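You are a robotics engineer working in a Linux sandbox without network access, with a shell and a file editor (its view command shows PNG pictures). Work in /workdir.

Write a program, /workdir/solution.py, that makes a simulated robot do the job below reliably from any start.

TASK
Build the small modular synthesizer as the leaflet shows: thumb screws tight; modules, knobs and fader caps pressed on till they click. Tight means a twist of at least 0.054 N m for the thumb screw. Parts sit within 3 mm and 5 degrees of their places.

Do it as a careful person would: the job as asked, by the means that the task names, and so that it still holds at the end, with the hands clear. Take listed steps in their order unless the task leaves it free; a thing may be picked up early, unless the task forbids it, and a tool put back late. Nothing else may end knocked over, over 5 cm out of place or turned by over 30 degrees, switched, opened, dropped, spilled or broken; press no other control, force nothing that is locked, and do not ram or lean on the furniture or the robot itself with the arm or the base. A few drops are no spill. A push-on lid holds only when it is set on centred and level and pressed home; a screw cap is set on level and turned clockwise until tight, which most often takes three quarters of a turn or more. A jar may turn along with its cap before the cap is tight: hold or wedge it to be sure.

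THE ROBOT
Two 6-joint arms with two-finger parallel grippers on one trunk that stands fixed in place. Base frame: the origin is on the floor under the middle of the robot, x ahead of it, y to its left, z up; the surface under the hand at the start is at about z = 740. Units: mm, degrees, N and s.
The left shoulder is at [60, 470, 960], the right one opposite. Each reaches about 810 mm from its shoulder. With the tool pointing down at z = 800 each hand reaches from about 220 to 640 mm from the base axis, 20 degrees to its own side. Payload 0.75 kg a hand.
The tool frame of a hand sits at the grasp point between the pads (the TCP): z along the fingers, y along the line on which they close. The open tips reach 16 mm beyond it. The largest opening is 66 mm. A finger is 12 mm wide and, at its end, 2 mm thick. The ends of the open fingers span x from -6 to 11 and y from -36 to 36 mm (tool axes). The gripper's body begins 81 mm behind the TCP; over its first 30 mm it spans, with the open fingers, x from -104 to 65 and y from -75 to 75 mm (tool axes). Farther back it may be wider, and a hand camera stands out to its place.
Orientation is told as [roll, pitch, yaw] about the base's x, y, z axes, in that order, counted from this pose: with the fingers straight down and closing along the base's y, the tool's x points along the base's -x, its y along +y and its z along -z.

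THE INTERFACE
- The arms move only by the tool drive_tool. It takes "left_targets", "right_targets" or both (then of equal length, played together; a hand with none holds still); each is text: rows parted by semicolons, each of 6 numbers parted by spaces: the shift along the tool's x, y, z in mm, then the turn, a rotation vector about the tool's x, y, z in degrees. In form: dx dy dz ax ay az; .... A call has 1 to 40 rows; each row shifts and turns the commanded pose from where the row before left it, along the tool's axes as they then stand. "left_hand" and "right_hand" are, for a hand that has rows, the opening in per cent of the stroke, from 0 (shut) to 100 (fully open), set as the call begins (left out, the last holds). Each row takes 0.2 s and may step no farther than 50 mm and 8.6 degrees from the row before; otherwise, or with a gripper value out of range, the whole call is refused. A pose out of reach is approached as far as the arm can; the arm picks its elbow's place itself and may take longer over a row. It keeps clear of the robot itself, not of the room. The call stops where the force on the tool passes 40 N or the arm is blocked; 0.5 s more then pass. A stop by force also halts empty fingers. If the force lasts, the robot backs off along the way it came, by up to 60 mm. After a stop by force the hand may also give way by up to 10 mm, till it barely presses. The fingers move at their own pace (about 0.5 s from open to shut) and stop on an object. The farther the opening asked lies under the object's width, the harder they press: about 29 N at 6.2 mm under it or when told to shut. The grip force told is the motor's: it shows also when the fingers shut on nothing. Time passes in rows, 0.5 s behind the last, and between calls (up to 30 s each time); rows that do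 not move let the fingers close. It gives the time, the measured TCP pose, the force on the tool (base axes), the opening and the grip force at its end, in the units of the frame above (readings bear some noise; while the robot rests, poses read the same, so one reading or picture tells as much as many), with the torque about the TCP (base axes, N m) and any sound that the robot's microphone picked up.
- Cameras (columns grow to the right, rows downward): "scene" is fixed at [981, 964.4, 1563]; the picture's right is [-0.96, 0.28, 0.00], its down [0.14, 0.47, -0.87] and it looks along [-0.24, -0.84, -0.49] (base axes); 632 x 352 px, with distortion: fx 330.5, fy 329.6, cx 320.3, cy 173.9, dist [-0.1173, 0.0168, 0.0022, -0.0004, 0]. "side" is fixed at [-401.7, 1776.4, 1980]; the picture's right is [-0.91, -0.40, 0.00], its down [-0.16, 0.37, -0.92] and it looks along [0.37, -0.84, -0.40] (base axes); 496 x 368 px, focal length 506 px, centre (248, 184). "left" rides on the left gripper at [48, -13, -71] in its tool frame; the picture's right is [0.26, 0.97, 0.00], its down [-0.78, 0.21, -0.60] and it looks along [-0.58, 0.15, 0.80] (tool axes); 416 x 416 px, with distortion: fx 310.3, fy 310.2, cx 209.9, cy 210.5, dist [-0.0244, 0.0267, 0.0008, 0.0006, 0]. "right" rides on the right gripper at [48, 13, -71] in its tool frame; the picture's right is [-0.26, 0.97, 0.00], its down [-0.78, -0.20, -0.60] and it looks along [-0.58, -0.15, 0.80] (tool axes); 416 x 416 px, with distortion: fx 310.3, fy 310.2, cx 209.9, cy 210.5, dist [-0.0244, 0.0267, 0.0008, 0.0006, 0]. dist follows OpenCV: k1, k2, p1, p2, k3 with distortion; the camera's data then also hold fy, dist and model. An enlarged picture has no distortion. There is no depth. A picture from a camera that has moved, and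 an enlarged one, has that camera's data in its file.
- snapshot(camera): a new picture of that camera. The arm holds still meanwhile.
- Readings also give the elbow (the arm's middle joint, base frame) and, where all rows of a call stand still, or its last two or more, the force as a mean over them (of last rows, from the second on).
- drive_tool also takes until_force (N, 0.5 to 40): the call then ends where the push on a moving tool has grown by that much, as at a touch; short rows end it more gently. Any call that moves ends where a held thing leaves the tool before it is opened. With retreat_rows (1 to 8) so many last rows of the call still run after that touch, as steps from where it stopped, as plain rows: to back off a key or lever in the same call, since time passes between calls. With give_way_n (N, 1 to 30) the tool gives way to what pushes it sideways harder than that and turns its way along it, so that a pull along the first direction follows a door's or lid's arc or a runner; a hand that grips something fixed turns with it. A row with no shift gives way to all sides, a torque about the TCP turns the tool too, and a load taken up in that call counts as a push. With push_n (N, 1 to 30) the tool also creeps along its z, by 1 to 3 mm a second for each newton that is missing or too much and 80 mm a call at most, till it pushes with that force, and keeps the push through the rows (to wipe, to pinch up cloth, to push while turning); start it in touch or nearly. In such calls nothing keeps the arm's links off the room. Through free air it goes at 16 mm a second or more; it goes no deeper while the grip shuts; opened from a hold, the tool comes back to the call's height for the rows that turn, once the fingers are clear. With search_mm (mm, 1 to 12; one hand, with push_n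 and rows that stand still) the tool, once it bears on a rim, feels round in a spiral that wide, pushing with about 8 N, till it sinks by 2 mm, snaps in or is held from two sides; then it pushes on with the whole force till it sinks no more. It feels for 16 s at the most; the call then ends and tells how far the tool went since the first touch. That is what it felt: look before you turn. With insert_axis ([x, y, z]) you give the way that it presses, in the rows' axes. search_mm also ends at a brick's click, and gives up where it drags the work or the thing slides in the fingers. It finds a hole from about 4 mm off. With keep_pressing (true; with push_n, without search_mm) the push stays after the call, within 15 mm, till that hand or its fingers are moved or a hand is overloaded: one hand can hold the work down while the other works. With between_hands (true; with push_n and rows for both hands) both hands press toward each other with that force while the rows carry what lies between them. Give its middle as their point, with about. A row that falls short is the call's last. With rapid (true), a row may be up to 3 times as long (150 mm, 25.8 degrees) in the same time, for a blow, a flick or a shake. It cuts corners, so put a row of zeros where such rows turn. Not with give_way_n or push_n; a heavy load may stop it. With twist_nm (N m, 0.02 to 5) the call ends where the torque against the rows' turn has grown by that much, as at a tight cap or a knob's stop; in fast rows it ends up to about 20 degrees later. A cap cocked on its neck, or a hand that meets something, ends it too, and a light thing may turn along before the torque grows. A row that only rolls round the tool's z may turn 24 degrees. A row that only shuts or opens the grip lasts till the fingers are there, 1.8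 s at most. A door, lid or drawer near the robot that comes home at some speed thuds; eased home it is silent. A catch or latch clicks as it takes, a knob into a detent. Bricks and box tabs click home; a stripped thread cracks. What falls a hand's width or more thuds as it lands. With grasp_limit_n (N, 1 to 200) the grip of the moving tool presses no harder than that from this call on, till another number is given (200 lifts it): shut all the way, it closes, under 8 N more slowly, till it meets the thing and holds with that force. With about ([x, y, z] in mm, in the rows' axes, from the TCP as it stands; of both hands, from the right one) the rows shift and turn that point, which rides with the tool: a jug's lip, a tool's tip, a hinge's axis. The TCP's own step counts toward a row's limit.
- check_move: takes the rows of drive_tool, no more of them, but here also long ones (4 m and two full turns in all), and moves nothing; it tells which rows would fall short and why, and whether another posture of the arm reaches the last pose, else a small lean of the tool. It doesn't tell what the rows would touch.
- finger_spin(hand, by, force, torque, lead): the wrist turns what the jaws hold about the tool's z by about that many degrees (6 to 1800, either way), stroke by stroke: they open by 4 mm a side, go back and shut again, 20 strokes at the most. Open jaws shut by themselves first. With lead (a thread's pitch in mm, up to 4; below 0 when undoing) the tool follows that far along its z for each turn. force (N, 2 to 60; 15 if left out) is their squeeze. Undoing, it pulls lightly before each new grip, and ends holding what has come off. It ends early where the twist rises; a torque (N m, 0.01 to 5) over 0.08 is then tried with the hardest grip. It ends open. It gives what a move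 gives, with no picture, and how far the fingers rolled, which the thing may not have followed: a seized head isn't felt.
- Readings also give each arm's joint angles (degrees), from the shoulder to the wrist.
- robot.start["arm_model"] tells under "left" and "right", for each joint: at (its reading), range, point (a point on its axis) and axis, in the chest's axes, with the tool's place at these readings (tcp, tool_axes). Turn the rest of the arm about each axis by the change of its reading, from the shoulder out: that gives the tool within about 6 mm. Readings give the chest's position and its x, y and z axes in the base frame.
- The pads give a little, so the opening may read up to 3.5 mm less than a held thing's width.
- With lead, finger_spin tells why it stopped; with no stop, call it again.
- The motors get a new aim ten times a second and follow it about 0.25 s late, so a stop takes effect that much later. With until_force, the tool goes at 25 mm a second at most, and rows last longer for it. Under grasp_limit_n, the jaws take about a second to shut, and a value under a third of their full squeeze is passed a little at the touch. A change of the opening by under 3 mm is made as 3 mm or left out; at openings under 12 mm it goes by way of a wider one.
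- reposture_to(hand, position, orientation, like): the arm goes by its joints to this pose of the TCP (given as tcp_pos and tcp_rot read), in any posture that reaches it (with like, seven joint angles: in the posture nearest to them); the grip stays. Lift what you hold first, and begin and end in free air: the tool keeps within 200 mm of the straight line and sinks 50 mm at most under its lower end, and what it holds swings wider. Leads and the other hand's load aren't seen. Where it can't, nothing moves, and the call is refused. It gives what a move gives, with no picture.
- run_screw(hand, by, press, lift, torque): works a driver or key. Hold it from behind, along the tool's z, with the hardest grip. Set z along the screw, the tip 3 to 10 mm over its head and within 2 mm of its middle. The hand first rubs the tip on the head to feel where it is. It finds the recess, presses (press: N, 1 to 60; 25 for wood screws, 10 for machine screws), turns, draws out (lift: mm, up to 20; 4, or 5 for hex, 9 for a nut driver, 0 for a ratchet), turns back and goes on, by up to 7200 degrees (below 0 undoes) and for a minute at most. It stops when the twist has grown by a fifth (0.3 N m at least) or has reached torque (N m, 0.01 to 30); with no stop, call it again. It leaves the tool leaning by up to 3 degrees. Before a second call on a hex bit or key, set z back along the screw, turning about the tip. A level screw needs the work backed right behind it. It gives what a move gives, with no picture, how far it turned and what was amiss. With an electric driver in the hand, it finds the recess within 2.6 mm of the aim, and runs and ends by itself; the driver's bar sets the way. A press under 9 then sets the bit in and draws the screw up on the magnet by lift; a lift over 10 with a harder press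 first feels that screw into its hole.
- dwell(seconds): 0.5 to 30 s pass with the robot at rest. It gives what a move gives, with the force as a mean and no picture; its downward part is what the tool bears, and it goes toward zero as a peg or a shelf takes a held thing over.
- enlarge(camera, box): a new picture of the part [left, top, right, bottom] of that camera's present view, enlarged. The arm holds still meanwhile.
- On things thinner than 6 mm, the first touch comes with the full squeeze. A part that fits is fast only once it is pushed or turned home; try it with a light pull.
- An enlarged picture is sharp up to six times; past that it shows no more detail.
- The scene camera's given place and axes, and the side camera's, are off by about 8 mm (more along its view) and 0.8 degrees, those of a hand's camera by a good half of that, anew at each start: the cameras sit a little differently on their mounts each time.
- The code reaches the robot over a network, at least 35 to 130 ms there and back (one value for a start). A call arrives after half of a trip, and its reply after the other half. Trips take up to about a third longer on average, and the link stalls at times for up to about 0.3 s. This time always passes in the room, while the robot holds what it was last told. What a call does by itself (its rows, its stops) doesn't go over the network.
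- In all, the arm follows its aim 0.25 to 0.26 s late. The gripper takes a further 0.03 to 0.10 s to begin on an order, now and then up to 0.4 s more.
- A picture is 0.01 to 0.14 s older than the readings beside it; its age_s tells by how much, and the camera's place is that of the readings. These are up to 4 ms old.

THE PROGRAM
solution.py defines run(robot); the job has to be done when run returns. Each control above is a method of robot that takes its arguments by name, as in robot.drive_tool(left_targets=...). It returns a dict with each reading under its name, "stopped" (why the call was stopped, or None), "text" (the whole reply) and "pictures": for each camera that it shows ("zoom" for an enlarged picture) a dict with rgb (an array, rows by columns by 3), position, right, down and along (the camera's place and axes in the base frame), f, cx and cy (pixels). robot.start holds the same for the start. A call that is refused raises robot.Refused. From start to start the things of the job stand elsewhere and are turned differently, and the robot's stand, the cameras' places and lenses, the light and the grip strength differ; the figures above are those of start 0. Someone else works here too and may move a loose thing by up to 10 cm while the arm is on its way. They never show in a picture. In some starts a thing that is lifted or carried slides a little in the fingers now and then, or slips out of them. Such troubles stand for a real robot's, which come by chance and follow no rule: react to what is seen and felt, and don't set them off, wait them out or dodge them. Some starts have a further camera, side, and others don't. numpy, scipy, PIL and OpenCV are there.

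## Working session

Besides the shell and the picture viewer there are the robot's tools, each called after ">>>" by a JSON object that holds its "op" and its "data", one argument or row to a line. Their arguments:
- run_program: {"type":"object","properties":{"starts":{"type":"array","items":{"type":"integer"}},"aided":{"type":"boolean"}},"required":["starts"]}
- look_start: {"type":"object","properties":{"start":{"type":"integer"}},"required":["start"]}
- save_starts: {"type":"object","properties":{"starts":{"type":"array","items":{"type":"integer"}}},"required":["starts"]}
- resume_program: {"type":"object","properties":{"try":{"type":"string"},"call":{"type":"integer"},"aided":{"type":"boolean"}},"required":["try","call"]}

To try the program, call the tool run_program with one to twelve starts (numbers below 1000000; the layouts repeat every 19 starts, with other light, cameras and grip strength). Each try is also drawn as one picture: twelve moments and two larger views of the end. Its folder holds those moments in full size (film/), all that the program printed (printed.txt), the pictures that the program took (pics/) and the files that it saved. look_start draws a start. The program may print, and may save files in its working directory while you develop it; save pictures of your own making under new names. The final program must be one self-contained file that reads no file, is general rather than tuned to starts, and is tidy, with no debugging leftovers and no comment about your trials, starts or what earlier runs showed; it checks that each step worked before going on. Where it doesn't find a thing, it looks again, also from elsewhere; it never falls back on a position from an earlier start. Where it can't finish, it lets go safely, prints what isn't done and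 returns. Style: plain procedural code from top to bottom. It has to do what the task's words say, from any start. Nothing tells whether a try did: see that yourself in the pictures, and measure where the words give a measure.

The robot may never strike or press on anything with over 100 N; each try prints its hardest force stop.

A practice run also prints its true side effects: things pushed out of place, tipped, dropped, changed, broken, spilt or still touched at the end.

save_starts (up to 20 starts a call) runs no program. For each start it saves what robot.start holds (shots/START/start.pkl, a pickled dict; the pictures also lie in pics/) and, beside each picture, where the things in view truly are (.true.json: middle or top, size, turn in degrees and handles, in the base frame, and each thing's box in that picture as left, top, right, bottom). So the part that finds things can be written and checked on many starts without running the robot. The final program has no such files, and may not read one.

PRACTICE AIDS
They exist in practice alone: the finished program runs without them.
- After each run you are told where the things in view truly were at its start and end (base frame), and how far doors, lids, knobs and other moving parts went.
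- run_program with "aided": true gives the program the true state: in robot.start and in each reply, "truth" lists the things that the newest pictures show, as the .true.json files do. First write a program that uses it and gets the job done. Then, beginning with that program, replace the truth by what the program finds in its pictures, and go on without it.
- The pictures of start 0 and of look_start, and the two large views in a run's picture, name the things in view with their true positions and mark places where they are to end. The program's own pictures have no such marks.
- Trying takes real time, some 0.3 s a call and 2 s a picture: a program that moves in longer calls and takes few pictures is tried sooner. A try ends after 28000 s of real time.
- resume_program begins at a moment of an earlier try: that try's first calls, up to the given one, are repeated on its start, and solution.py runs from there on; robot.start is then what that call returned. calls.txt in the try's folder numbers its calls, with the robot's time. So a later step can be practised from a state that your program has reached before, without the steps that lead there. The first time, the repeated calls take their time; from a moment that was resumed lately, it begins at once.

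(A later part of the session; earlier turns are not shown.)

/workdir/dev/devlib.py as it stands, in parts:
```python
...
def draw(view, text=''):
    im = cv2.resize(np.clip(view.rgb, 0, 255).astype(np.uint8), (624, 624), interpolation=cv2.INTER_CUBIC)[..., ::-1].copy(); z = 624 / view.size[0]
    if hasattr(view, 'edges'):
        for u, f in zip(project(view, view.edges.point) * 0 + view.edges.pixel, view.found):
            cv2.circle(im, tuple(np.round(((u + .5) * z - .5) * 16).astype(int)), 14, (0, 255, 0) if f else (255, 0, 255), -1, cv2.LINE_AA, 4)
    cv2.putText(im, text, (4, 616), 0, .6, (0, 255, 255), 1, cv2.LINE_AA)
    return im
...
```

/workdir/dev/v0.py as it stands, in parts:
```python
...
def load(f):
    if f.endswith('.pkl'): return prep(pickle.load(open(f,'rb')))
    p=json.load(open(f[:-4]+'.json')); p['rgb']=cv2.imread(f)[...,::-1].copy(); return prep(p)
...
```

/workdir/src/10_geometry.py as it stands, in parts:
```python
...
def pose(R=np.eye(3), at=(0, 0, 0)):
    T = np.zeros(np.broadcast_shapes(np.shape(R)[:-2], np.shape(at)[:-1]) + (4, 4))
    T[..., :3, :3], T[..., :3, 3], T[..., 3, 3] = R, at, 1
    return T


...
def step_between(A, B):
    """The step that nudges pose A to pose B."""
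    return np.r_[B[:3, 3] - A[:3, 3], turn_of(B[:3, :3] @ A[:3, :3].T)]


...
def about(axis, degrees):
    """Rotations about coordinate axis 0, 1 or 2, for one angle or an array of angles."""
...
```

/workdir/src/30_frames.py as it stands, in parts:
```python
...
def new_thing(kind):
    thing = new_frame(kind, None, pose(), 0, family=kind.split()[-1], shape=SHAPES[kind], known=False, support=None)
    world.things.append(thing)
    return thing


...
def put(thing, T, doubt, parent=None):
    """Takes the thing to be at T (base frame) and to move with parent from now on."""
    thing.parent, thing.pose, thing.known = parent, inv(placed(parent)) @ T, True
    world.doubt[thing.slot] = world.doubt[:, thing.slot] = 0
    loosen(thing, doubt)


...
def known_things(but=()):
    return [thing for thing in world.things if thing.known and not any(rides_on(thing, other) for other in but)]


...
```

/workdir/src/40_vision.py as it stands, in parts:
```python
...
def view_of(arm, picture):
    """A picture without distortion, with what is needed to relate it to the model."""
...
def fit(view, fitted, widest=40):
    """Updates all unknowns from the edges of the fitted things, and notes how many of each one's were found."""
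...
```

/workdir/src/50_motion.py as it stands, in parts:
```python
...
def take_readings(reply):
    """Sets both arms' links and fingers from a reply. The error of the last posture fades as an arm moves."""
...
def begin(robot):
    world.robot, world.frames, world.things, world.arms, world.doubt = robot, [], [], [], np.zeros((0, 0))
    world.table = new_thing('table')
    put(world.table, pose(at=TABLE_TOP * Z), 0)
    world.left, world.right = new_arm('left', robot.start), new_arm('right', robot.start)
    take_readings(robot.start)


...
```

```bash
cd /workdir && cat src/50_motion.py src/55_paths.py dev/devlib.py dev/e1.py build.py
```

```text
# ---------------------------------------------------------------- driving the arms
# arm.aim holds the joint angles of the commanded pose. Friction lets a joint trail its aim: by
# TRAIL[1] when it moves the positive way and by TRAIL[0] the other way.

TRAIL = np.array([[-0.15, -1.3, -0.4, -0.15, -0.25, -0.15], [0.15, 0.55, 0.2, 0.15, 0.15, 0.15]])
STIFFNESS = np.array([2.0, 3.9, 3.9, 1.0, 2.7, 0.5])  # N m for each degree
STROKE = 66.0
PINCH = np.array([3.2, 0, 12.0])  # where the fingers hold a thing, in the tool's axes


def read_pose(reply, side):
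    roll, pitch, yaw = reply[side + '_tcp_rot']
    return pose(about(2, yaw) @ about(1, pitch) @ about(0, roll) @ POINTING_DOWN, reply[side + '_tcp_pos'])


def new_arm(side, start):
    out = 1 if side == 'left' else -1
    arm = Record(name=side, out=out, shoulder=pose(at=(60, 470 * out, 960)), signs=np.array([-out, 1, 1, -out, 1, -out]),
                 holds=None, aim=None)
    picture = start['pictures'][side]
    axes = Rotation.from_matrix(np.c_[picture['right'], picture['down'], picture['along']]).as_matrix()
    arm.base = new_frame('base', None, arm.shoulder, (5, 4, 3, 0.3, 0.3, 0))
    arm.links = new_frame('links', arm.base, pose(), (0.7, 0.7, 0.7, 2, 2, 3), angles=np.zeros(6))
    arm.links.offsets = np.zeros(6)
    arm.tool = new_frame('tool', arm.links, pose(), 0)
    arm.camera = new_frame('camera', arm.tool, inv(read_pose(start, side)) @ pose(axes, picture['position']), (3, 3, 5, 0.5, 0.5, 0.5))
    arm.fingers = [new_thing(f'finger {s}') for s in SIGNS]
    for finger in arm.fingers:
        put(finger, pose(), 0, arm.tool)
    world.arms.append(arm)
    return arm


def take_readings(reply):
    """Sets both arms' links and fingers from a reply. The error of the last posture fades as an arm moves."""
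    for arm in world.arms:
        q = np.delete(reply[arm.name + '_joint angles'], 2) * arm.signs
        effect = jacobian(q) / np.repeat([4, 1.2], 3)[:, None]
        miss = step_between(arm.shoulder @ linkage(q)[0], read_pose(reply, arm.name)) / np.repeat([4, 1.2], 3)
        q = q + np.linalg.solve(effect.T @ effect + np.eye(6), effect.T @ miss)
        kept = np.exp(-norm(q - arm.links.angles) / 25)
        arm.tool.pose = nudged(pose(), kept * step_between(pose(), arm.tool.pose))
        world.doubt[arm.tool.slot] *= kept
        world.doubt[:, arm.tool.slot] *= kept
        loosen(arm.tool, np.sqrt(1 - kept ** 2) * np.repeat([0.4, 0.12], 3))
        arm.links.angles, arm.links.pose = q, linkage(q + arm.links.offsets)[0]
        arm.width = reply[arm.name + '_gripper_width']
        arm.force = np.array(reply.get(arm.name + '_mean force', reply[arm.name + '_ft_force']))
        for s, finger in zip(SIGNS, arm.fingers):
            finger.pose = pose(at=(0, s * arm.width / 2, 0))
        if arm.aim is None:
            arm.aim = q


def begin(robot):
    world.robot, world.frames, world.things, world.arms, world.doubt = robot, [], [], [], np.zeros((0, 0))
    world.table = new_thing('table')
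    put(world.table, pose(at=TABLE_TOP * Z), 0)
    world.left, world.right = new_arm('left', robot.start), new_arm('right', robot.start)
    take_readings(robot.start)


def drive(arm, aims, opening=None, **options):
    """Commands a row for each set of joint angles, and the opening in mm."""
    path = linkage(np.array([arm.aim, *aims]))[0]
    steps = inv(path[:-1]) @ path[1:]
    rows = [' '.join(f'{value:.3f}' for value in row) for row in np.c_[steps[:, :3, 3], turn_of(steps)]]
    if opening is not None:
        options[arm.name + '_hand'] = float(np.clip(100 * opening / STROKE, 0, 100))
    for first in range(0, len(rows), 40):
        reply = world.robot.drive_tool(**{arm.name + '_targets': '; '.join(rows[first:first + 40])}, **options)
        take_readings(reply)
        log_reply(arm, reply, aims[-1], len(rows))  # dev
        if reply['stopped']:
            break
    arm.aim = arm.links.angles if reply['stopped'] else np.array(aims[-1])
    return reply


def relax(arm):
    """In free air no joint is farther from its aim than friction allows: a greater gap is a drift of the aim."""
    arm.aim = arm.links.angles + np.clip(arm.aim - arm.links.angles, *TRAIL)


def spaced(corners, stride=42):
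    """Joint angles along the lines between corners, close enough together to be rows."""
    rows = []
    for a, b in zip(corners, corners[1:]):
        path = linkage(np.linspace(a, b, 13))[0]
        steps = inv(path[:-1]) @ path[1:]
        count = 12 * max(norm(steps[:, :3, 3], axis=1).max() / stride, norm(turn_of(steps), axis=1).max() / min(8.2, stride / 3))
        rows.extend(np.linspace(a, b, int(count) + 2)[1:])
    return rows


def follow(arm, corners, opening=None, stride=42):
    """Moves through sets of joint angles, aiming past each by as much as the joints will trail."""
    ways = np.diff([arm.links.angles, *corners], axis=0)
    aims = corners + TRAIL.mean(0) + np.ptp(TRAIL, axis=0) / 2 * np.clip(ways / 0.2, -1, 1)
    reply = drive(arm, spaced([arm.aim, *aims], stride), opening)
    relax(arm)
    return reply


# ---------------------------------------------------------------- free postures and paths

SAFE_HEIGHT = TABLE_TOP + 130


def skin(solids, spacing):
    """Points on the faces of blocks, each given by its corners."""
    points = []
    for corners in solids:
        grid = corners.reshape(2, 2, 2, 3)
        counts = [int(norm(np.diff(grid, axis=k), axis=-1).max() / spacing) + 2 for k in range(3)]
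        a, b, c = (np.linspace((1, 0), (0, 1), count) for count in counts)
        outer = np.pad(np.zeros(np.subtract(counts, 2), bool), 1, constant_values=True)
        points.append(np.einsum('ai,bj,ck,ijkx->abcx', a, b, c, grid)[outer])
    return np.concatenate(points)


FINGER_SKIN = np.r_[skin(SHAPES['finger 1']['corners'][:2], 20),
                    skin([wedge('finger', ((-9, 12.2), (2.1, 11), -4), ((-1.8, 8.2), (0.1, 2.2), 16.3))['corners']], 7.5)]
HAND_SKIN = np.r_[skin([box('finger', *sides)['corners'] for sides in (
    ((-27, 27), (-75, 75), (-130, -81)), ((-104, -27), (-23, 23), (-135, -81)), ((40, 66), (-2, 28), (-100, -66)))], 19),
    skin([box('finger', (-35, 35), (-35, 35), (-235, -150))['corners']], 45)]


def hand_points(arm, opening):
    finger = FINGER_SKIN + opening / 2 * Y
    return np.r_[finger, finger * [1, -1, 1], HAND_SKIN * [1, -arm.out, 1]]


def obstacles(arm, but=()):
    """All that the arm could run into, the other hand too."""
    other = other_arm(arm)
    hand = shape([box('finger', (-27, 27), (-75, 75), (-130, -81), None), box('finger', (-104, 66), (-28, 28), (-135, -70), None),
                  box('finger', (-35, 35), (-35, 35), (-235, -130), None)])
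    return scenery([(thing.shape, placed(thing)) for thing in known_things([arm.tool, *but])] + [(hand, placed(other.tool))])


def other_arm(arm):
    return world.left if arm is world.right else world.right


def room(arm, scene, T, opening):
    """The hand's least clearance at each pose, less a margin that grows from the fingertips backward."""
    points = hand_points(arm, opening)
    return np.min(clearance(scene, apply(T, points)) - np.clip(0.06 * (16 - points[:, 2]), 0, 6), -1)


def strain(q):
    """How awkward postures are: 0 in the middle of the joints' ranges, infinite beyond what is usable."""
    usable = np.array([[-110, -60, 24, -125, 13, -168], [110, 67, 165, 125, 116, 168]])
    easy = np.array([[-90, -30, 45, -60, 28, -140], [90, 55, 150, 60, 98, 140]])
    beyond = np.maximum(np.maximum((easy[0] - q) / (easy[0] - usable[0]), (q - easy[1]) / (usable[1] - easy[1])), 0)
    return np.where(np.all(beyond <= 1, -1), np.sum(beyond ** 2, -1), np.inf)


def way_is_clear(arm, scene, corners, opening):
    """Whether the hand and its load keep off everything, more so the farther they are from the path's ends."""
    path = tool_at(arm, np.array(spaced(corners, 20)))
    gaps = room(arm, scene, path, opening)
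    if arm.holds:
        gaps = np.minimum(gaps, clearance(scene, apply(path @ arm.holds.pose, skin(arm.holds.shape['corners'], 15))).min(1))
    from_ends = cdist(path[:, :3, 3], tool_at(arm, np.array([corners[0], corners[-1]]))[:, :3, 3]).min(1)
    return np.all(gaps > np.minimum(0.2 * from_ends - 2, 18))


def raised(arm, q, height):
    """The posture with the tool lifted to a height, and drawn toward the shoulder if need be."""
    T = tool_at(arm, q)
    inward = unit((arm.shoulder - T)[:3, 3] * [1, 1, 0])
    options = angles_for(arm, shifted(T, max(height - T[2, 3], 0) * Z + np.arange(0, 120, 10)[:, None] * inward))
    return next((option for option in options if option[2] > 20), q - [0, 12, 0, 0, 0, 0])


def travel(arm, T, opening=None):
    """Brings the tool near T, over the top of whatever is in between."""
    start, goal, scene = arm.links.angles, angles_for(arm, T), obstacles(arm)
    corners = [start, goal]
    for height in SAFE_HEIGHT + np.array([-30, 10, 60, 120]):
        if way_is_clear(arm, scene, corners, max(arm.width, opening or 0)):
            break
        corners = [start, raised(arm, start, height), raised(arm, goal, height), goal]
    corners = [b for a, b in zip(corners, corners[1:]) if norm(b - a) > 0.01] or [goal]
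    return follow(arm, corners, opening)


def glide(arm, T, opening=None, stride=12):
    """Moves the tool to about T in a straight line, as far as it reaches."""
    start = placed(arm.tool)
    step = step_between(start, T)
    shares = np.linspace(0, 1, int(norm(step) / 40) + 2)[1:]
    corners = angles_for(arm, np.array([nudged(start, share * step) for share in shares]))
    return follow(arm, [q for q in corners if q[2] > 15] or [arm.links.angles], opening, stride)


def park(arm):
    travel(arm, pose(POINTING_DOWN, (330, 420 * arm.out, TABLE_TOP + 230)), STROKE)


def aim_camera(arm, point, distance, direction=Z):
    """Moves the camera to see a point from about that direction, in the part of the picture above the fingers."""
    turns = np.array(list(itertools.product(range(0, 360, 30), (1, 14, 27, 40, 53), range(0, 360, 20))))
    R = about(2, turns[:, 0]) @ about(1, turns[:, 1]) @ about(2, turns[:, 2])
    eyes = point + distance * R[:, :, 2]
    tools = pose(R @ about(0, 170), eyes) @ inv(arm.camera.pose)
    q, scene = angles_for(arm, tools), obstacles(arm)
    cost = strain(q) + (angle_between(R[:, :, 2], direction) / 22) ** 2 + np.nan_to_num(norm(q - arm.links.angles, axis=1)) / 130
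    for k in np.argsort(cost)[:np.isfinite(cost).sum()]:
        if room(arm, scene, tools[k], STROKE) > 20:
            travel(arm, tools[k], None if arm.holds else STROKE)
            return True
    return False


def picture(arm, point=None, size=0):
    """A view from the arm's camera; with a point, enlarged so that it shows size mm around it."""
    if point is not None:
        whole = view_of(arm, world.robot.start['pictures'][arm.name])
        half = np.clip(whole.focal[0] * size / 2 / norm(point - whole.camera[:3, 3]), whole.size[0] / 12, whole.size.min() / 2)
        middle = np.clip(project(whole, point), half, whole.size - half)
        frame = [int(value) for value in np.r_[middle - half, middle + half]]
        return view_of(arm, world.robot.enlarge(camera=arm.name, box=frame)['pictures']['zoom'])
    return view_of(arm, world.robot.snapshot(camera=arm.name)['pictures'][arm.name])


# ---------------------------------------------------------------- dev only
import pickle, time, os
np.set_printoptions(precision=2, suppress=True, linewidth=220)
LOG = open(os.environ.get('DEVLOG', 'log.txt'), 'w')
DEV = Record(n=0, t=0, calls=0, truth=[], reply=None, save=True)
def log(*a): print('%6.1f' % DEV.t, *a, file=LOG, flush=True)
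def log_reply(arm, r, aim, rows):
    DEV.t = r['time']; DEV.reply = r
    extra = [l for l in r['text'].split('\n') if not l.startswith(('left_', 'right_', 'time', 'chest', 'head', 'left joints', 'right joints'))]
    log('   .', arm.name[0], rows, apply(placed(arm.tool), PINCH).round(1), 'lag', (aim - arm.links.angles), 'F', arm.force.round(0), 'w', arm.width, r[arm.name + '_grip_force'], *extra)
def draw(view, text=''):
    im = cv2.resize(np.clip(view.rgb, 0, 255).astype(np.uint8), (624, 624), interpolation=cv2.INTER_CUBIC)[..., ::-1].copy(); z = 624 / view.size[0]
    if hasattr(view, 'edges'):
        for u, f in zip(project(view, view.edges.point) * 0 + view.edges.pixel, view.found):
            cv2.circle(im, tuple(np.round(((u + .5) * z - .5) * 16).astype(int)), 14, (0, 255, 0) if f else (255, 0, 255), -1, cv2.LINE_AA, 4)
    cv2.putText(im, text, (4, 616), 0, .6, (0, 255, 255), 1, cv2.LINE_AA)
    return im
def where(t):
    T = placed(t); return '%s %s yaw %.1f tilt %.1f' % (t.name, T[:3, 3].round(1), heading(T[:3, 0]), angle_between(T[:3, 2], Z))
class Recorder:
    def __init__(s, robot):
        s.robot, s.start, s.Refused, s.f = robot, robot.start, robot.Refused, open('calls.pkl', 'wb'); pickle.dump(robot.start, s.f)
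    def __getattr__(s, name):
        def call(**kw):
            r = getattr(s.robot, name)(**kw); DEV.calls += 1
            pics = {k: {**p, 'rgb': cv2.imencode('.png', p['rgb'])[1]} for k, p in (r.get('pictures') or {}).items()}
            pickle.dump((name, kw, {**r, 'pictures': pics}), s.f); s.f.flush()
            if r.get('truth'): DEV.truth = r['truth']
            return r
        return call


def run(robot):
    begin(Recorder(robot))
    for arm,pts in((world.right,[(330,-400),(560,-400),(560,-180),(330,-180),(450,0)]),(world.left,[(450,30),(330,220),(330,420),(580,450),(580,250)])):
        park(other_arm(arm))
        for x,y in pts:
            t=time.time(); log(aim_camera(arm,np.array([x,y,750.]),340),arm.links.angles,time.time()-t); v=picture(arm); DEV.n+=1; cv2.imwrite('v%03d.jpg'%DEV.n,draw(v))
    world.robot.snapshot(camera='scene')
#!/usr/bin/env python3
"""build.py [experiment.py | final]: writes solution.py"""
import glob,sys
src=''.join(open(f).read() for f in sorted(glob.glob('/workdir/src/*.py')))
if sys.argv[1:]==['final']: src=''.join(l for l in src.splitlines(True) if not l.rstrip().endswith('# dev')).rstrip()+'\n'
else: src+=open('/workdir/dev/devlib.py').read()+''.join(open(f).read() for f in sys.argv[1:])
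open('/workdir/solution.py','w').write(src); compile(src,'solution.py','exec'); print(len(src.splitlines()),'lines')
```

```bash
cd /workdir && cat m.py && python3 m.py v/a.png 4 416 runs/011_start21/v0*.jpg; ls runs/011_start21/pics; cat lsthings.py; python3 lsthings.py 2
```

```text
#!/usr/bin/env python3
"""montage: m.py out cols size files..."""
import sys
from PIL import Image, ImageDraw
out,cols,size=sys.argv[1],int(sys.argv[2]),int(sys.argv[3]); fs=sys.argv[4:]
ims=[Image.open(f).convert('RGB') for f in fs]
h=max(int(size*i.size[1]/i.size[0]) for i in ims)
W=Image.new('RGB',(size*cols,h*((len(fs)+cols-1)//cols)))
for i,(f,im) in enumerate(zip(fs,ims)):
    im=im.resize((size,int(size*im.size[1]/im.size[0])),Image.LANCZOS); ImageDraw.Draw(im).text((2,2),'/'.join(f.split('/')[-3::2]),fill=(255,255,0))
    W.paste(im,((i%cols)*size,(i//cols)*h))
W.save(out)
000_left.json
000_left.png
000_right.json
000_right.png
000_scene.json
000_scene.png
000_side.json
000_side.png
003_right.json
003_right.png
006_right.json
006_right.png
008_right.json
008_right.png
010_right.json
010_right.png
013_right.json
013_right.png
017_left.json
017_left.png
019_left.json
019_left.png
021_left.json
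021_left.png
024_left.json
024_left.png
026_left.json
026_left.png
027_scene.json
027_scene.png
import json,glob,sys,pickle
for s in map(int,sys.argv[1:]):
    print('---',s)
    st=pickle.load(open(f'shots/{s}/start.pkl','rb'))
    print(list(st['pictures']),st['left_tcp_pos'],st['right_tcp_pos'],st['chest position'],st['pictures']['scene']['position'],st['pictures']['scene']['rgb'].shape,st['pictures']['left']['rgb'].shape,st['pictures']['left']['f'])
    seen=set()
    for f in glob.glob(f'shots/{s}/pics/*.true.json'):
        for t in json.load(open(f))['things']:
            k=(t['name'],tuple(t['centre']))
            if k in seen: continue
            seen.add(k)
            print('  ',t['name'],t['centre'],t['size'],t['yaw'],t['tilt'],{a:b for a,b in t.items() if a not in('name','centre','size','yaw','tilt','box','foot_top_z')} or '')
--- 2
['scene', 'right', 'left', 'side'] [273.8, 92.4, 1073.4] [453.4, -321.1, 985.7] [-0.1, -0.0, 960.1] [ 793.5  920.6 1553.8] (352, 632, 3) (416, 416, 3) 310.3
   small synthesizer case [520.0, 35.0, 762.0] [298.0, 140.0, 44.0] -74.0 0 
   walnut cheek [538.0, -255.0, 772.0] [16.0, 140.0, 46.0] 0.0 0 
   walnut cheek [680.0, -264.0, 768.0] [16.0, 140.0, 46.0] 104.0 4 
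   oscillator module [429.0, 328.0, 773.0] [60.0, 128.0, 42.0] 1.0 0 
   filter module [562.0, 331.0, 773.0] [46.0, 128.0, 42.0] 1.0 0 
   envelope module [625.0, 332.0, 773.0] [50.0, 128.0, 42.0] 1.0 0 
   mixer module [360.0, 326.0, 773.0] [46.0, 128.0, 42.0] 1.0 0 
   output module [498.0, 329.0, 773.0] [50.0, 128.0, 42.0] 1.0 0 
   thumb screw [505.0, -213.0, 755.0] [14.0, 14.0, 24.0] -9.0 90 
   thumb screw [475.0, -219.0, 763.0] [14.0, 14.0, 24.0] -90.0 0 
   thumb screw [504.0, -249.0, 755.0] [14.0, 14.0, 24.0] 54.0 90 
   thumb screw [475.0, -291.0, 763.0] [14.0, 14.0, 24.0] -90.0 0 
   thumb screw [503.0, -337.0, 755.0] [14.0, 14.0, 24.0] 42.0 90 
   red topped knob [430.0, -284.0, 757.0] [18.0, 18.0, 16.0] 42.0 0 
   blue topped knob [571.0, -256.0, 757.0] [18.0, 18.0, 16.0] -166.0 0 
   blue topped knob [441.0, -194.0, 757.0] [18.0, 18.0, 16.0] -36.0 0 
```

View /workdir/v/a.png

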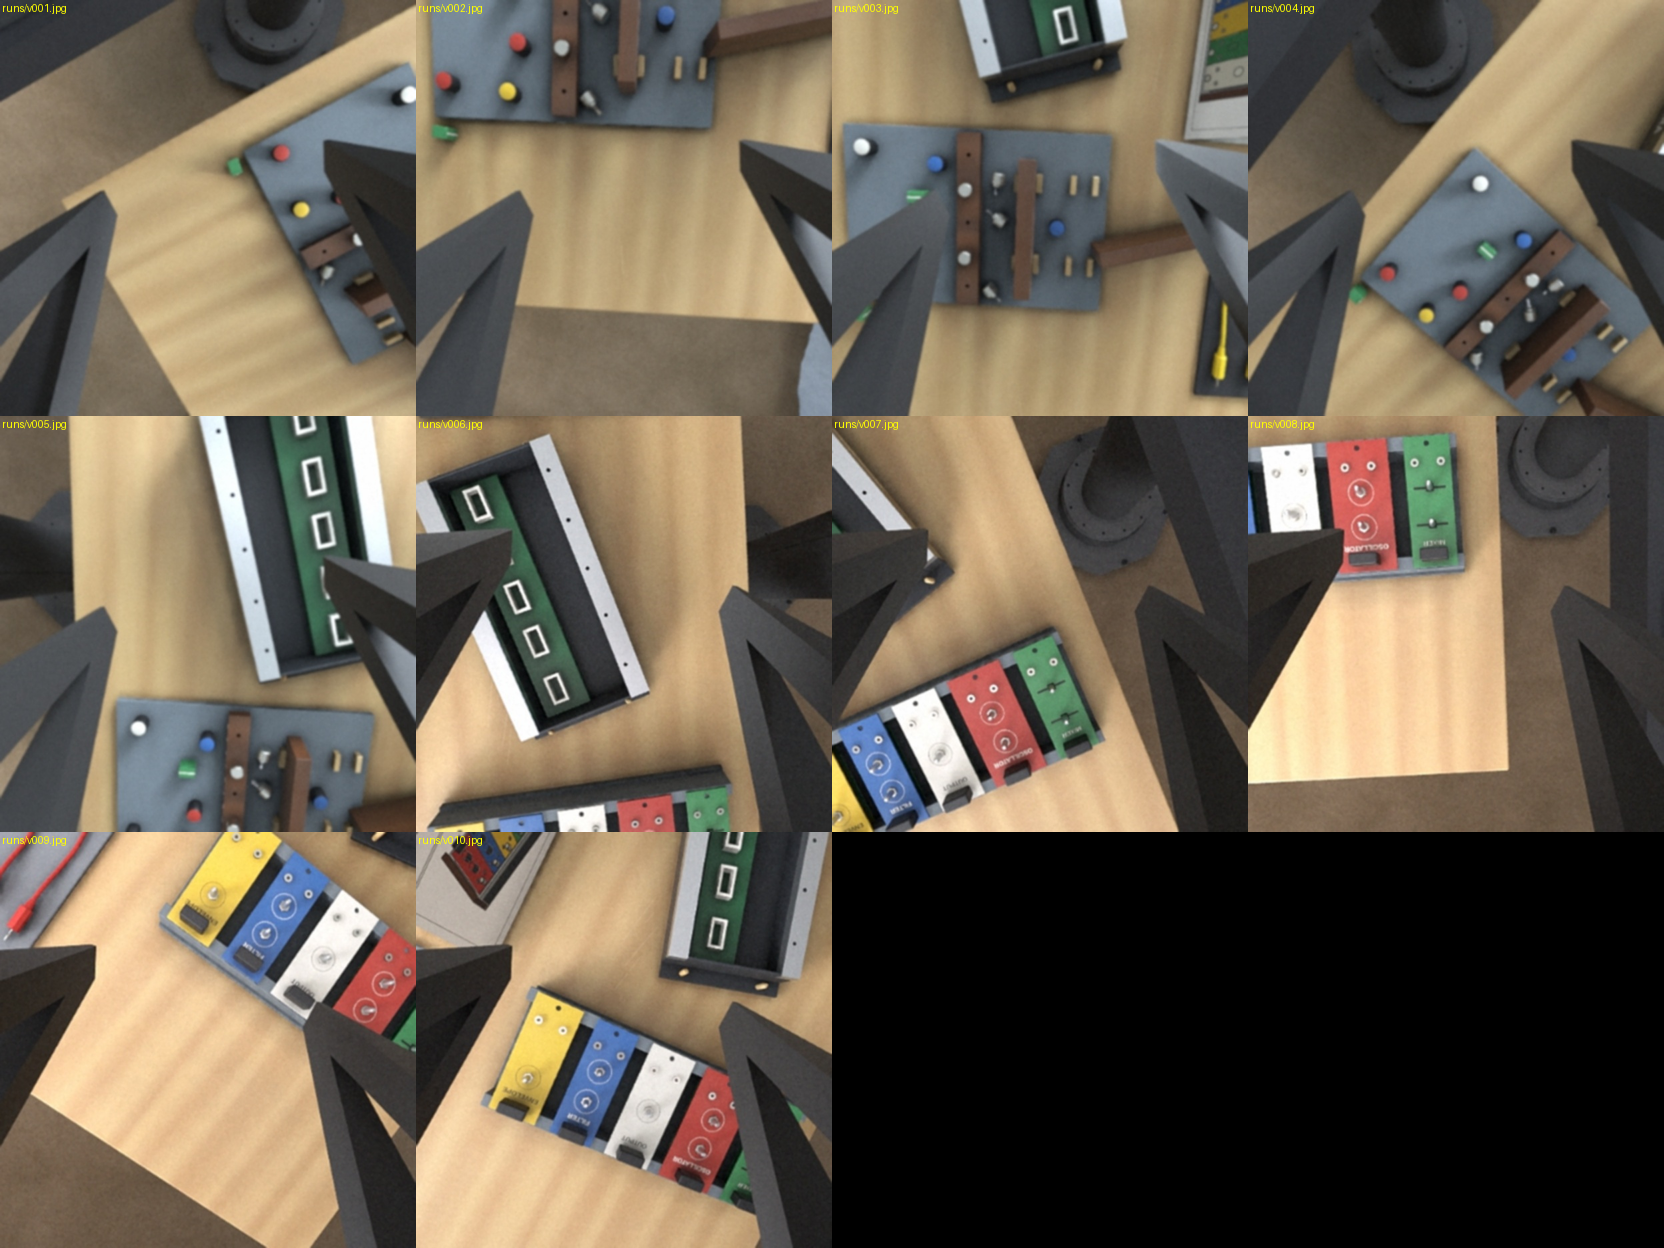

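```bash
cd /workdir && cat >> dev/devlib.py <<'EOF'
NAMES = {'small synthesizer case': 'case', 'walnut cheek': 'cheek', 'oscillator module': 'red module', 'filter module': 'blue module', 'envelope module': 'yellow module',
         'mixer module': 'green module', 'output module': 'white module', 'thumb screw': 'screw', 'red topped knob': 'red knob', 'blue topped knob': 'blue knob',
         'yellow topped knob': 'yellow knob', 'white topped knob': 'white knob', 'green fader cap': 'cap'}
def load_calls(path):
    f = open(path + '/calls.pkl', 'rb'); start = pickle.load(f); calls = []
    while True:
        try: name, kw, r = pickle.load(f)
        except Exception: break
        calls.append((name, kw, r))
    return start, calls
def decoded(p): return {**p, 'rgb': cv2.imdecode(p['rgb'], 1)}
EOF
cat > dev/off.py <<'EOF'
import os,glob,sys
os.environ.setdefault('DEVLOG','/dev/stdout'); os.environ['OMP_NUM_THREADS']='1'
_src=''.join(open(f).read() for f in sorted(glob.glob('/workdir/src/*.py')))+open('/workdir/dev/devlib.py').read()
open('/tmp/all.py','w').write(_src); exec(compile(_src,'/tmp/all.py','exec'))
EOF
cat > /tmp/t.py <<'EOF'
exec(open('/workdir/dev/off.py').read())
start,calls=load_calls('runs/011_start21')
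seen={}
for name,kw,r in [(0,0,start)]+calls:
    for t in r.get('truth') or []:
        seen[(t['name'],tuple(t['centre']))]=t
for t in seen.values(): print({k:v for k,v in t.items() if k!='box'})
print(calls[-1][2].keys(), calls[0][2].keys(), len(calls[0][2].get('truth',[])))
EOF
python3 /tmp/t.py
```

```text
{'name': 'small synthesizer case', 'centre': [520.0, 35.0, 762.0], 'size': [298.0, 140.0, 44.0], 'yaw': -74.0, 'tilt': 0, 'foot_top_z': [740.0, 784.0]}
{'name': 'walnut cheek', 'centre': [538.0, -255.0, 772.0], 'size': [16.0, 140.0, 46.0], 'yaw': 0.0, 'tilt': 0, 'foot_top_z': [749.0, 795.0]}
{'name': 'walnut cheek', 'centre': [680.0, -263.0, 768.0], 'size': [16.0, 140.0, 46.0], 'yaw': 104.0, 'tilt': 4, 'foot_top_z': [740.0, 796.0]}
{'name': 'oscillator module', 'centre': [428.0, 328.0, 773.0], 'size': [60.0, 128.0, 42.0], 'yaw': 1.0, 'tilt': 0, 'foot_top_z': [752.0, 794.0]}
{'name': 'filter module', 'centre': [561.0, 331.0, 773.0], 'size': [46.0, 128.0, 42.0], 'yaw': 1.0, 'tilt': 0, 'foot_top_z': [752.0, 794.0]}
{'name': 'envelope module', 'centre': [625.0, 333.0, 773.0], 'size': [50.0, 128.0, 42.0], 'yaw': 1.0, 'tilt': 0, 'foot_top_z': [752.0, 794.0]}
{'name': 'mixer module', 'centre': [359.0, 327.0, 773.0], 'size': [46.0, 128.0, 42.0], 'yaw': 1.0, 'tilt': 0, 'foot_top_z': [752.0, 794.0]}
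{'name': 'output module', 'centre': [497.0, 330.0, 773.0], 'size': [50.0, 128.0, 42.0], 'yaw': 1.0, 'tilt': 0, 'foot_top_z': [752.0, 794.0]}
{'name': 'thumb screw', 'centre': [505.0, -213.0, 755.0], 'size': [14.0, 14.0, 24.0], 'yaw': -9.0, 'tilt': 90, 'foot_top_z': [746.0, 765.0]}
{'name': 'thumb screw', 'centre': [475.0, -219.0, 763.0], 'size': [14.0, 14.0, 24.0], 'yaw': -90.0, 'tilt': 0, 'foot_top_z': [751.0, 775.0]}
{'name': 'thumb screw', 'centre': [504.0, -248.0, 755.0], 'size': [14.0, 14.0, 24.0], 'yaw': 55.0, 'tilt': 90, 'foot_top_z': [746.0, 765.0]}
{'name': 'thumb screw', 'centre': [475.0, -291.0, 763.0], 'size': [14.0, 14.0, 24.0], 'yaw': -90.0, 'tilt': 0, 'foot_top_z': [751.0, 775.0]}
{'name': 'thumb screw', 'centre': [503.0, -337.0, 755.0], 'size': [14.0, 14.0, 24.0], 'yaw': 42.0, 'tilt': 90, 'foot_top_z': [746.0, 765.0]}
{'name': 'red topped knob', 'centre': [356.0, -322.0, 757.0], 'size': [18.0, 18.0, 16.0], 'yaw': 177.0, 'tilt': 0, 'foot_top_z': [749.0, 765.0]}
{'name': 'red topped knob', 'centre': [430.0, -284.0, 757.0], 'size': [18.0, 18.0, 16.0], 'yaw': 43.0, 'tilt': 0, 'foot_top_z': [749.0, 765.0]}
{'name': 'blue topped knob', 'centre': [571.0, -256.0, 757.0], 'size': [18.0, 18.0, 16.0], 'yaw': -166.0, 'tilt': 0, 'foot_top_z': [749.0, 765.0]}
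{'name': 'yellow topped knob', 'centre': [420.0, -330.0, 757.0], 'size': [18.0, 18.0, 16.0], 'yaw': -90.0, 'tilt': 0, 'foot_top_z': [749.0, 765.0]}
{'name': 'white topped knob', 'centre': [365.0, -180.0, 757.0], 'size': [18.0, 18.0, 16.0], 'yaw': -90.0, 'tilt': 0, 'foot_top_z': [749.0, 765.0]}
{'name': 'green fader cap', 'centre': [346.0, -371.0, 749.0], 'size': [12.0, 18.0, 16.0], 'yaw': -97.0, 'tilt': 90, 'foot_top_z': [740.0, 758.0]}
{'name': 'module holder', 'centre': [494.0, 330.0, 757.0], 'size': [330.0, 140.0, 34.0], 'yaw': 1.0, 'tilt': 0, 'foot_top_z': [740.0, 774.0]}
{'name': 'blue topped knob', 'centre': [441.0, -194.0, 757.0], 'size': [18.0, 18.0, 16.0], 'yaw': -36.0, 'tilt': 0, 'foot_top_z': [749.0, 765.0]}
dict_keys(['stopped', 'text', 'taken', 'truth', 'pictures']) dict_keys(['stopped', 'text', 'time', 'left_tcp_pos', 'left_tcp_rot', 'left_ft_force', 'left_moment', 'left_gripper_width', 'left_grip_force', 'left_joint angles', 'left_elbow', 'right_tcp_pos', 'right_tcp_rot', 'right_ft_force', 'right_moment', 'right_gripper_width', 'right_grip_force', 'right_joint angles', 'right_elbow', "left joints allow a turn about the tool's z of", 'chest position', 'chest axes', 'truth', 'pictures']) 16
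```

```bash
cd /workdir && cat >> dev/devlib.py <<'EOF'
def true_pose(t):
    kind = NAMES.get(t['name'], {'module holder': 'holder', 'knob board': 'board'}.get(t['name']))
    if kind is None or t['tilt'] > 1: return kind, None
    dz = {'case': -22, 'holder': -17, 'module': 3, 'screw': 6.5, 'board': -10.5}.get(kind.split()[-1], 0)
    return kind, pose(about(2, t['yaw']), np.add(t['centre'], dz * Z))
def sheet(ims, path, cols=3):
    ims = ims + [ims[0] * 0] * (-len(ims) % cols)
    cv2.imwrite(path, np.vstack([np.hstack(ims[i:i + cols]) for i in range(0, len(ims), cols)]))
EOF
cat > /tmp/t.py <<'EOF'
exec(open('/workdir/dev/off.py').read())
start,calls=load_calls('runs/011_start21')
seen={}
for name,kw,r in [(0,0,start)]+calls:
    for t in r.get('truth') or []: seen[(t['name'],tuple(t['centre']))]=t
begin(Record(start=start))
for t in seen.values():
    k,T=true_pose(t)
    if T is not None: put(new_thing(k),T,(.5,.5,.3,.05,.05,.4))
put(new_thing('board'),pose(at=(480,-255,740)),(.5,.5,.1,.05,.05,.4))
ims=[]
for name,kw,r in calls:
    if 'time' in r: take_readings(r)
    for c,p in r['pictures'].items():
        if c in('left','right'):
            arm=getattr(world,c); v=view_of(arm,decoded(p)); t0=time.time(); fit(v,known_things())
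            print(c,'%.2f'%(time.time()-t0),arm.links.offsets,step_between(arm.shoulder,arm.base.pose),[(t.name,round(t.support,2)) for t in known_things() if t.support is not None])
            ims.append(draw(v))
sheet(ims[:9],'v/a.png')
EOF
python3 /tmp/t.py | sed 's/np.float64//g'
```

```text
right 0.08 [ 0.11 -0.5   0.14  1.49 -0.62 -0.13] [-6.58  0.69 -0.23  0.02 -0.09  0.  ] [('finger -1', (1.0)), ('finger 1', (0.77)), ('cheek', (0.46)), ('screw', (0.14)), ('red knob', (0.11)), ('red knob', (0.09)), ('yellow knob', (0.11)), ('white knob', (0.14)), ('board', (0.27))]
right 0.07 [-0.13 -0.38  0.32  1.43 -1.03 -0.32] [-7.93  1.99  1.17  0.04 -0.05 -0.  ] [('finger -1', (1.0)), ('finger 1', (1.0)), ('cheek', (0.05)), ('screw', (0.08)), ('red knob', (0.15)), ('red knob', (0.2)), ('blue knob', (0.07)), ('yellow knob', (0.07)), ('board', (0.14))]
right 0.12 [-0.19 -0.33  0.18  1.72 -1.26 -0.39] [-10.19   0.06   0.66   0.09   0.07  -0.  ] [('finger -1', (0.67)), ('finger 1', (0.57)), ('case', (0.2)), ('cheek', (0.07)), ('screw', (0.12)), ('screw', (0.16)), ('blue knob', (0.05)), ('white knob', (0.11)), ('blue knob', (0.08)), ('board', (0.15))]
right 0.09 [-0.03 -0.53  1.12  2.05 -1.53 -0.46] [-5.69 -2.5   1.45 -0.13 -0.2  -0.  ] [('finger -1', (1.0)), ('finger 1', (0.93)), ('case', (0.18)), ('cheek', (0.51)), ('screw', (0.17)), ('screw', (0.27)), ('red knob', (0.13)), ('red knob', (0.12)), ('blue knob', (0.3)), ('yellow knob', (0.07)), ('white knob', (0.08)), ('blue knob', (0.13)), ('board', (0.27))]
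right 0.11 [-0.01 -0.23  0.91  2.43 -1.53 -0.51] [-6.11 -4.3   2.65 -0.41 -0.23  0.  ] [('finger -1', (0.85)), ('finger 1', (0.81)), ('case', (0.24)), ('cheek', (0.03)), ('screw', (0.12)), ('red knob', (0.0)), ('blue knob', (0.1)), ('white knob', (0.0)), ('blue knob', (0.2)), ('board', (0.11))]
left 0.14 [ 0.01 -0.17  0.04 -1.25  0.96  2.17] [-1.44  1.72  0.01 -0.05  0.    0.  ] [('finger -1', (0.8)), ('finger 1', (0.96)), ('case', (0.24)), ('red module', (0.23)), ('blue module', (0.17)), ('yellow module', (0.26)), ('green module', (0.16)), ('white module', (0.21)), ('holder', (0.21))]
left 0.12 [-0.07 -0.14 -0.1  -1.48  0.99  2.  ] [ 0.16  2.99 -0.2   0.   -0.02 -0.  ] [('finger -1', (0.71)), ('finger 1', (0.88)), ('case', (0.14)), ('red module', (0.2)), ('blue module', (0.18)), ('yellow module', (0.18)), ('green module', (0.15)), ('white module', (0.13)), ('holder', (0.2))]
left 0.07 [-0.11 -0.12 -0.11 -1.61  1.02  1.92] [ 0.89  3.72  0.07  0.11 -0.08 -0.  ] [('finger -1', (0.91)), ('finger 1', (0.85)), ('red module', (0.19)), ('green module', (0.13)), ('white module', (0.14)), ('holder', (0.17))]
left 0.08 [-0.06  0.05 -0.1  -1.56  0.87  2.08] [-0.32  3.45  0.77 -0.07 -0.02  0.  ] [('finger -1', (1.0)), ('finger 1', (0.92)), ('red module', (0.08)), ('blue module', (0.15)), ('yellow module', (0.09)), ('green module', (0.2)), ('white module', (0.09)), ('holder', (0.25))]
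left 0.13 [-0.04  0.13 -0.17 -1.58  0.89  2.07] [-0.72  3.45  0.81 -0.1  -0.01  0.  ] [('finger -1', (1.0)), ('finger 1', (0.77)), ('case', (0.14)), ('red module', (0.14)), ('blue module', (0.08)), ('yellow module', (0.15)), ('white module', (0.12)), ('holder', (0.07))]
```

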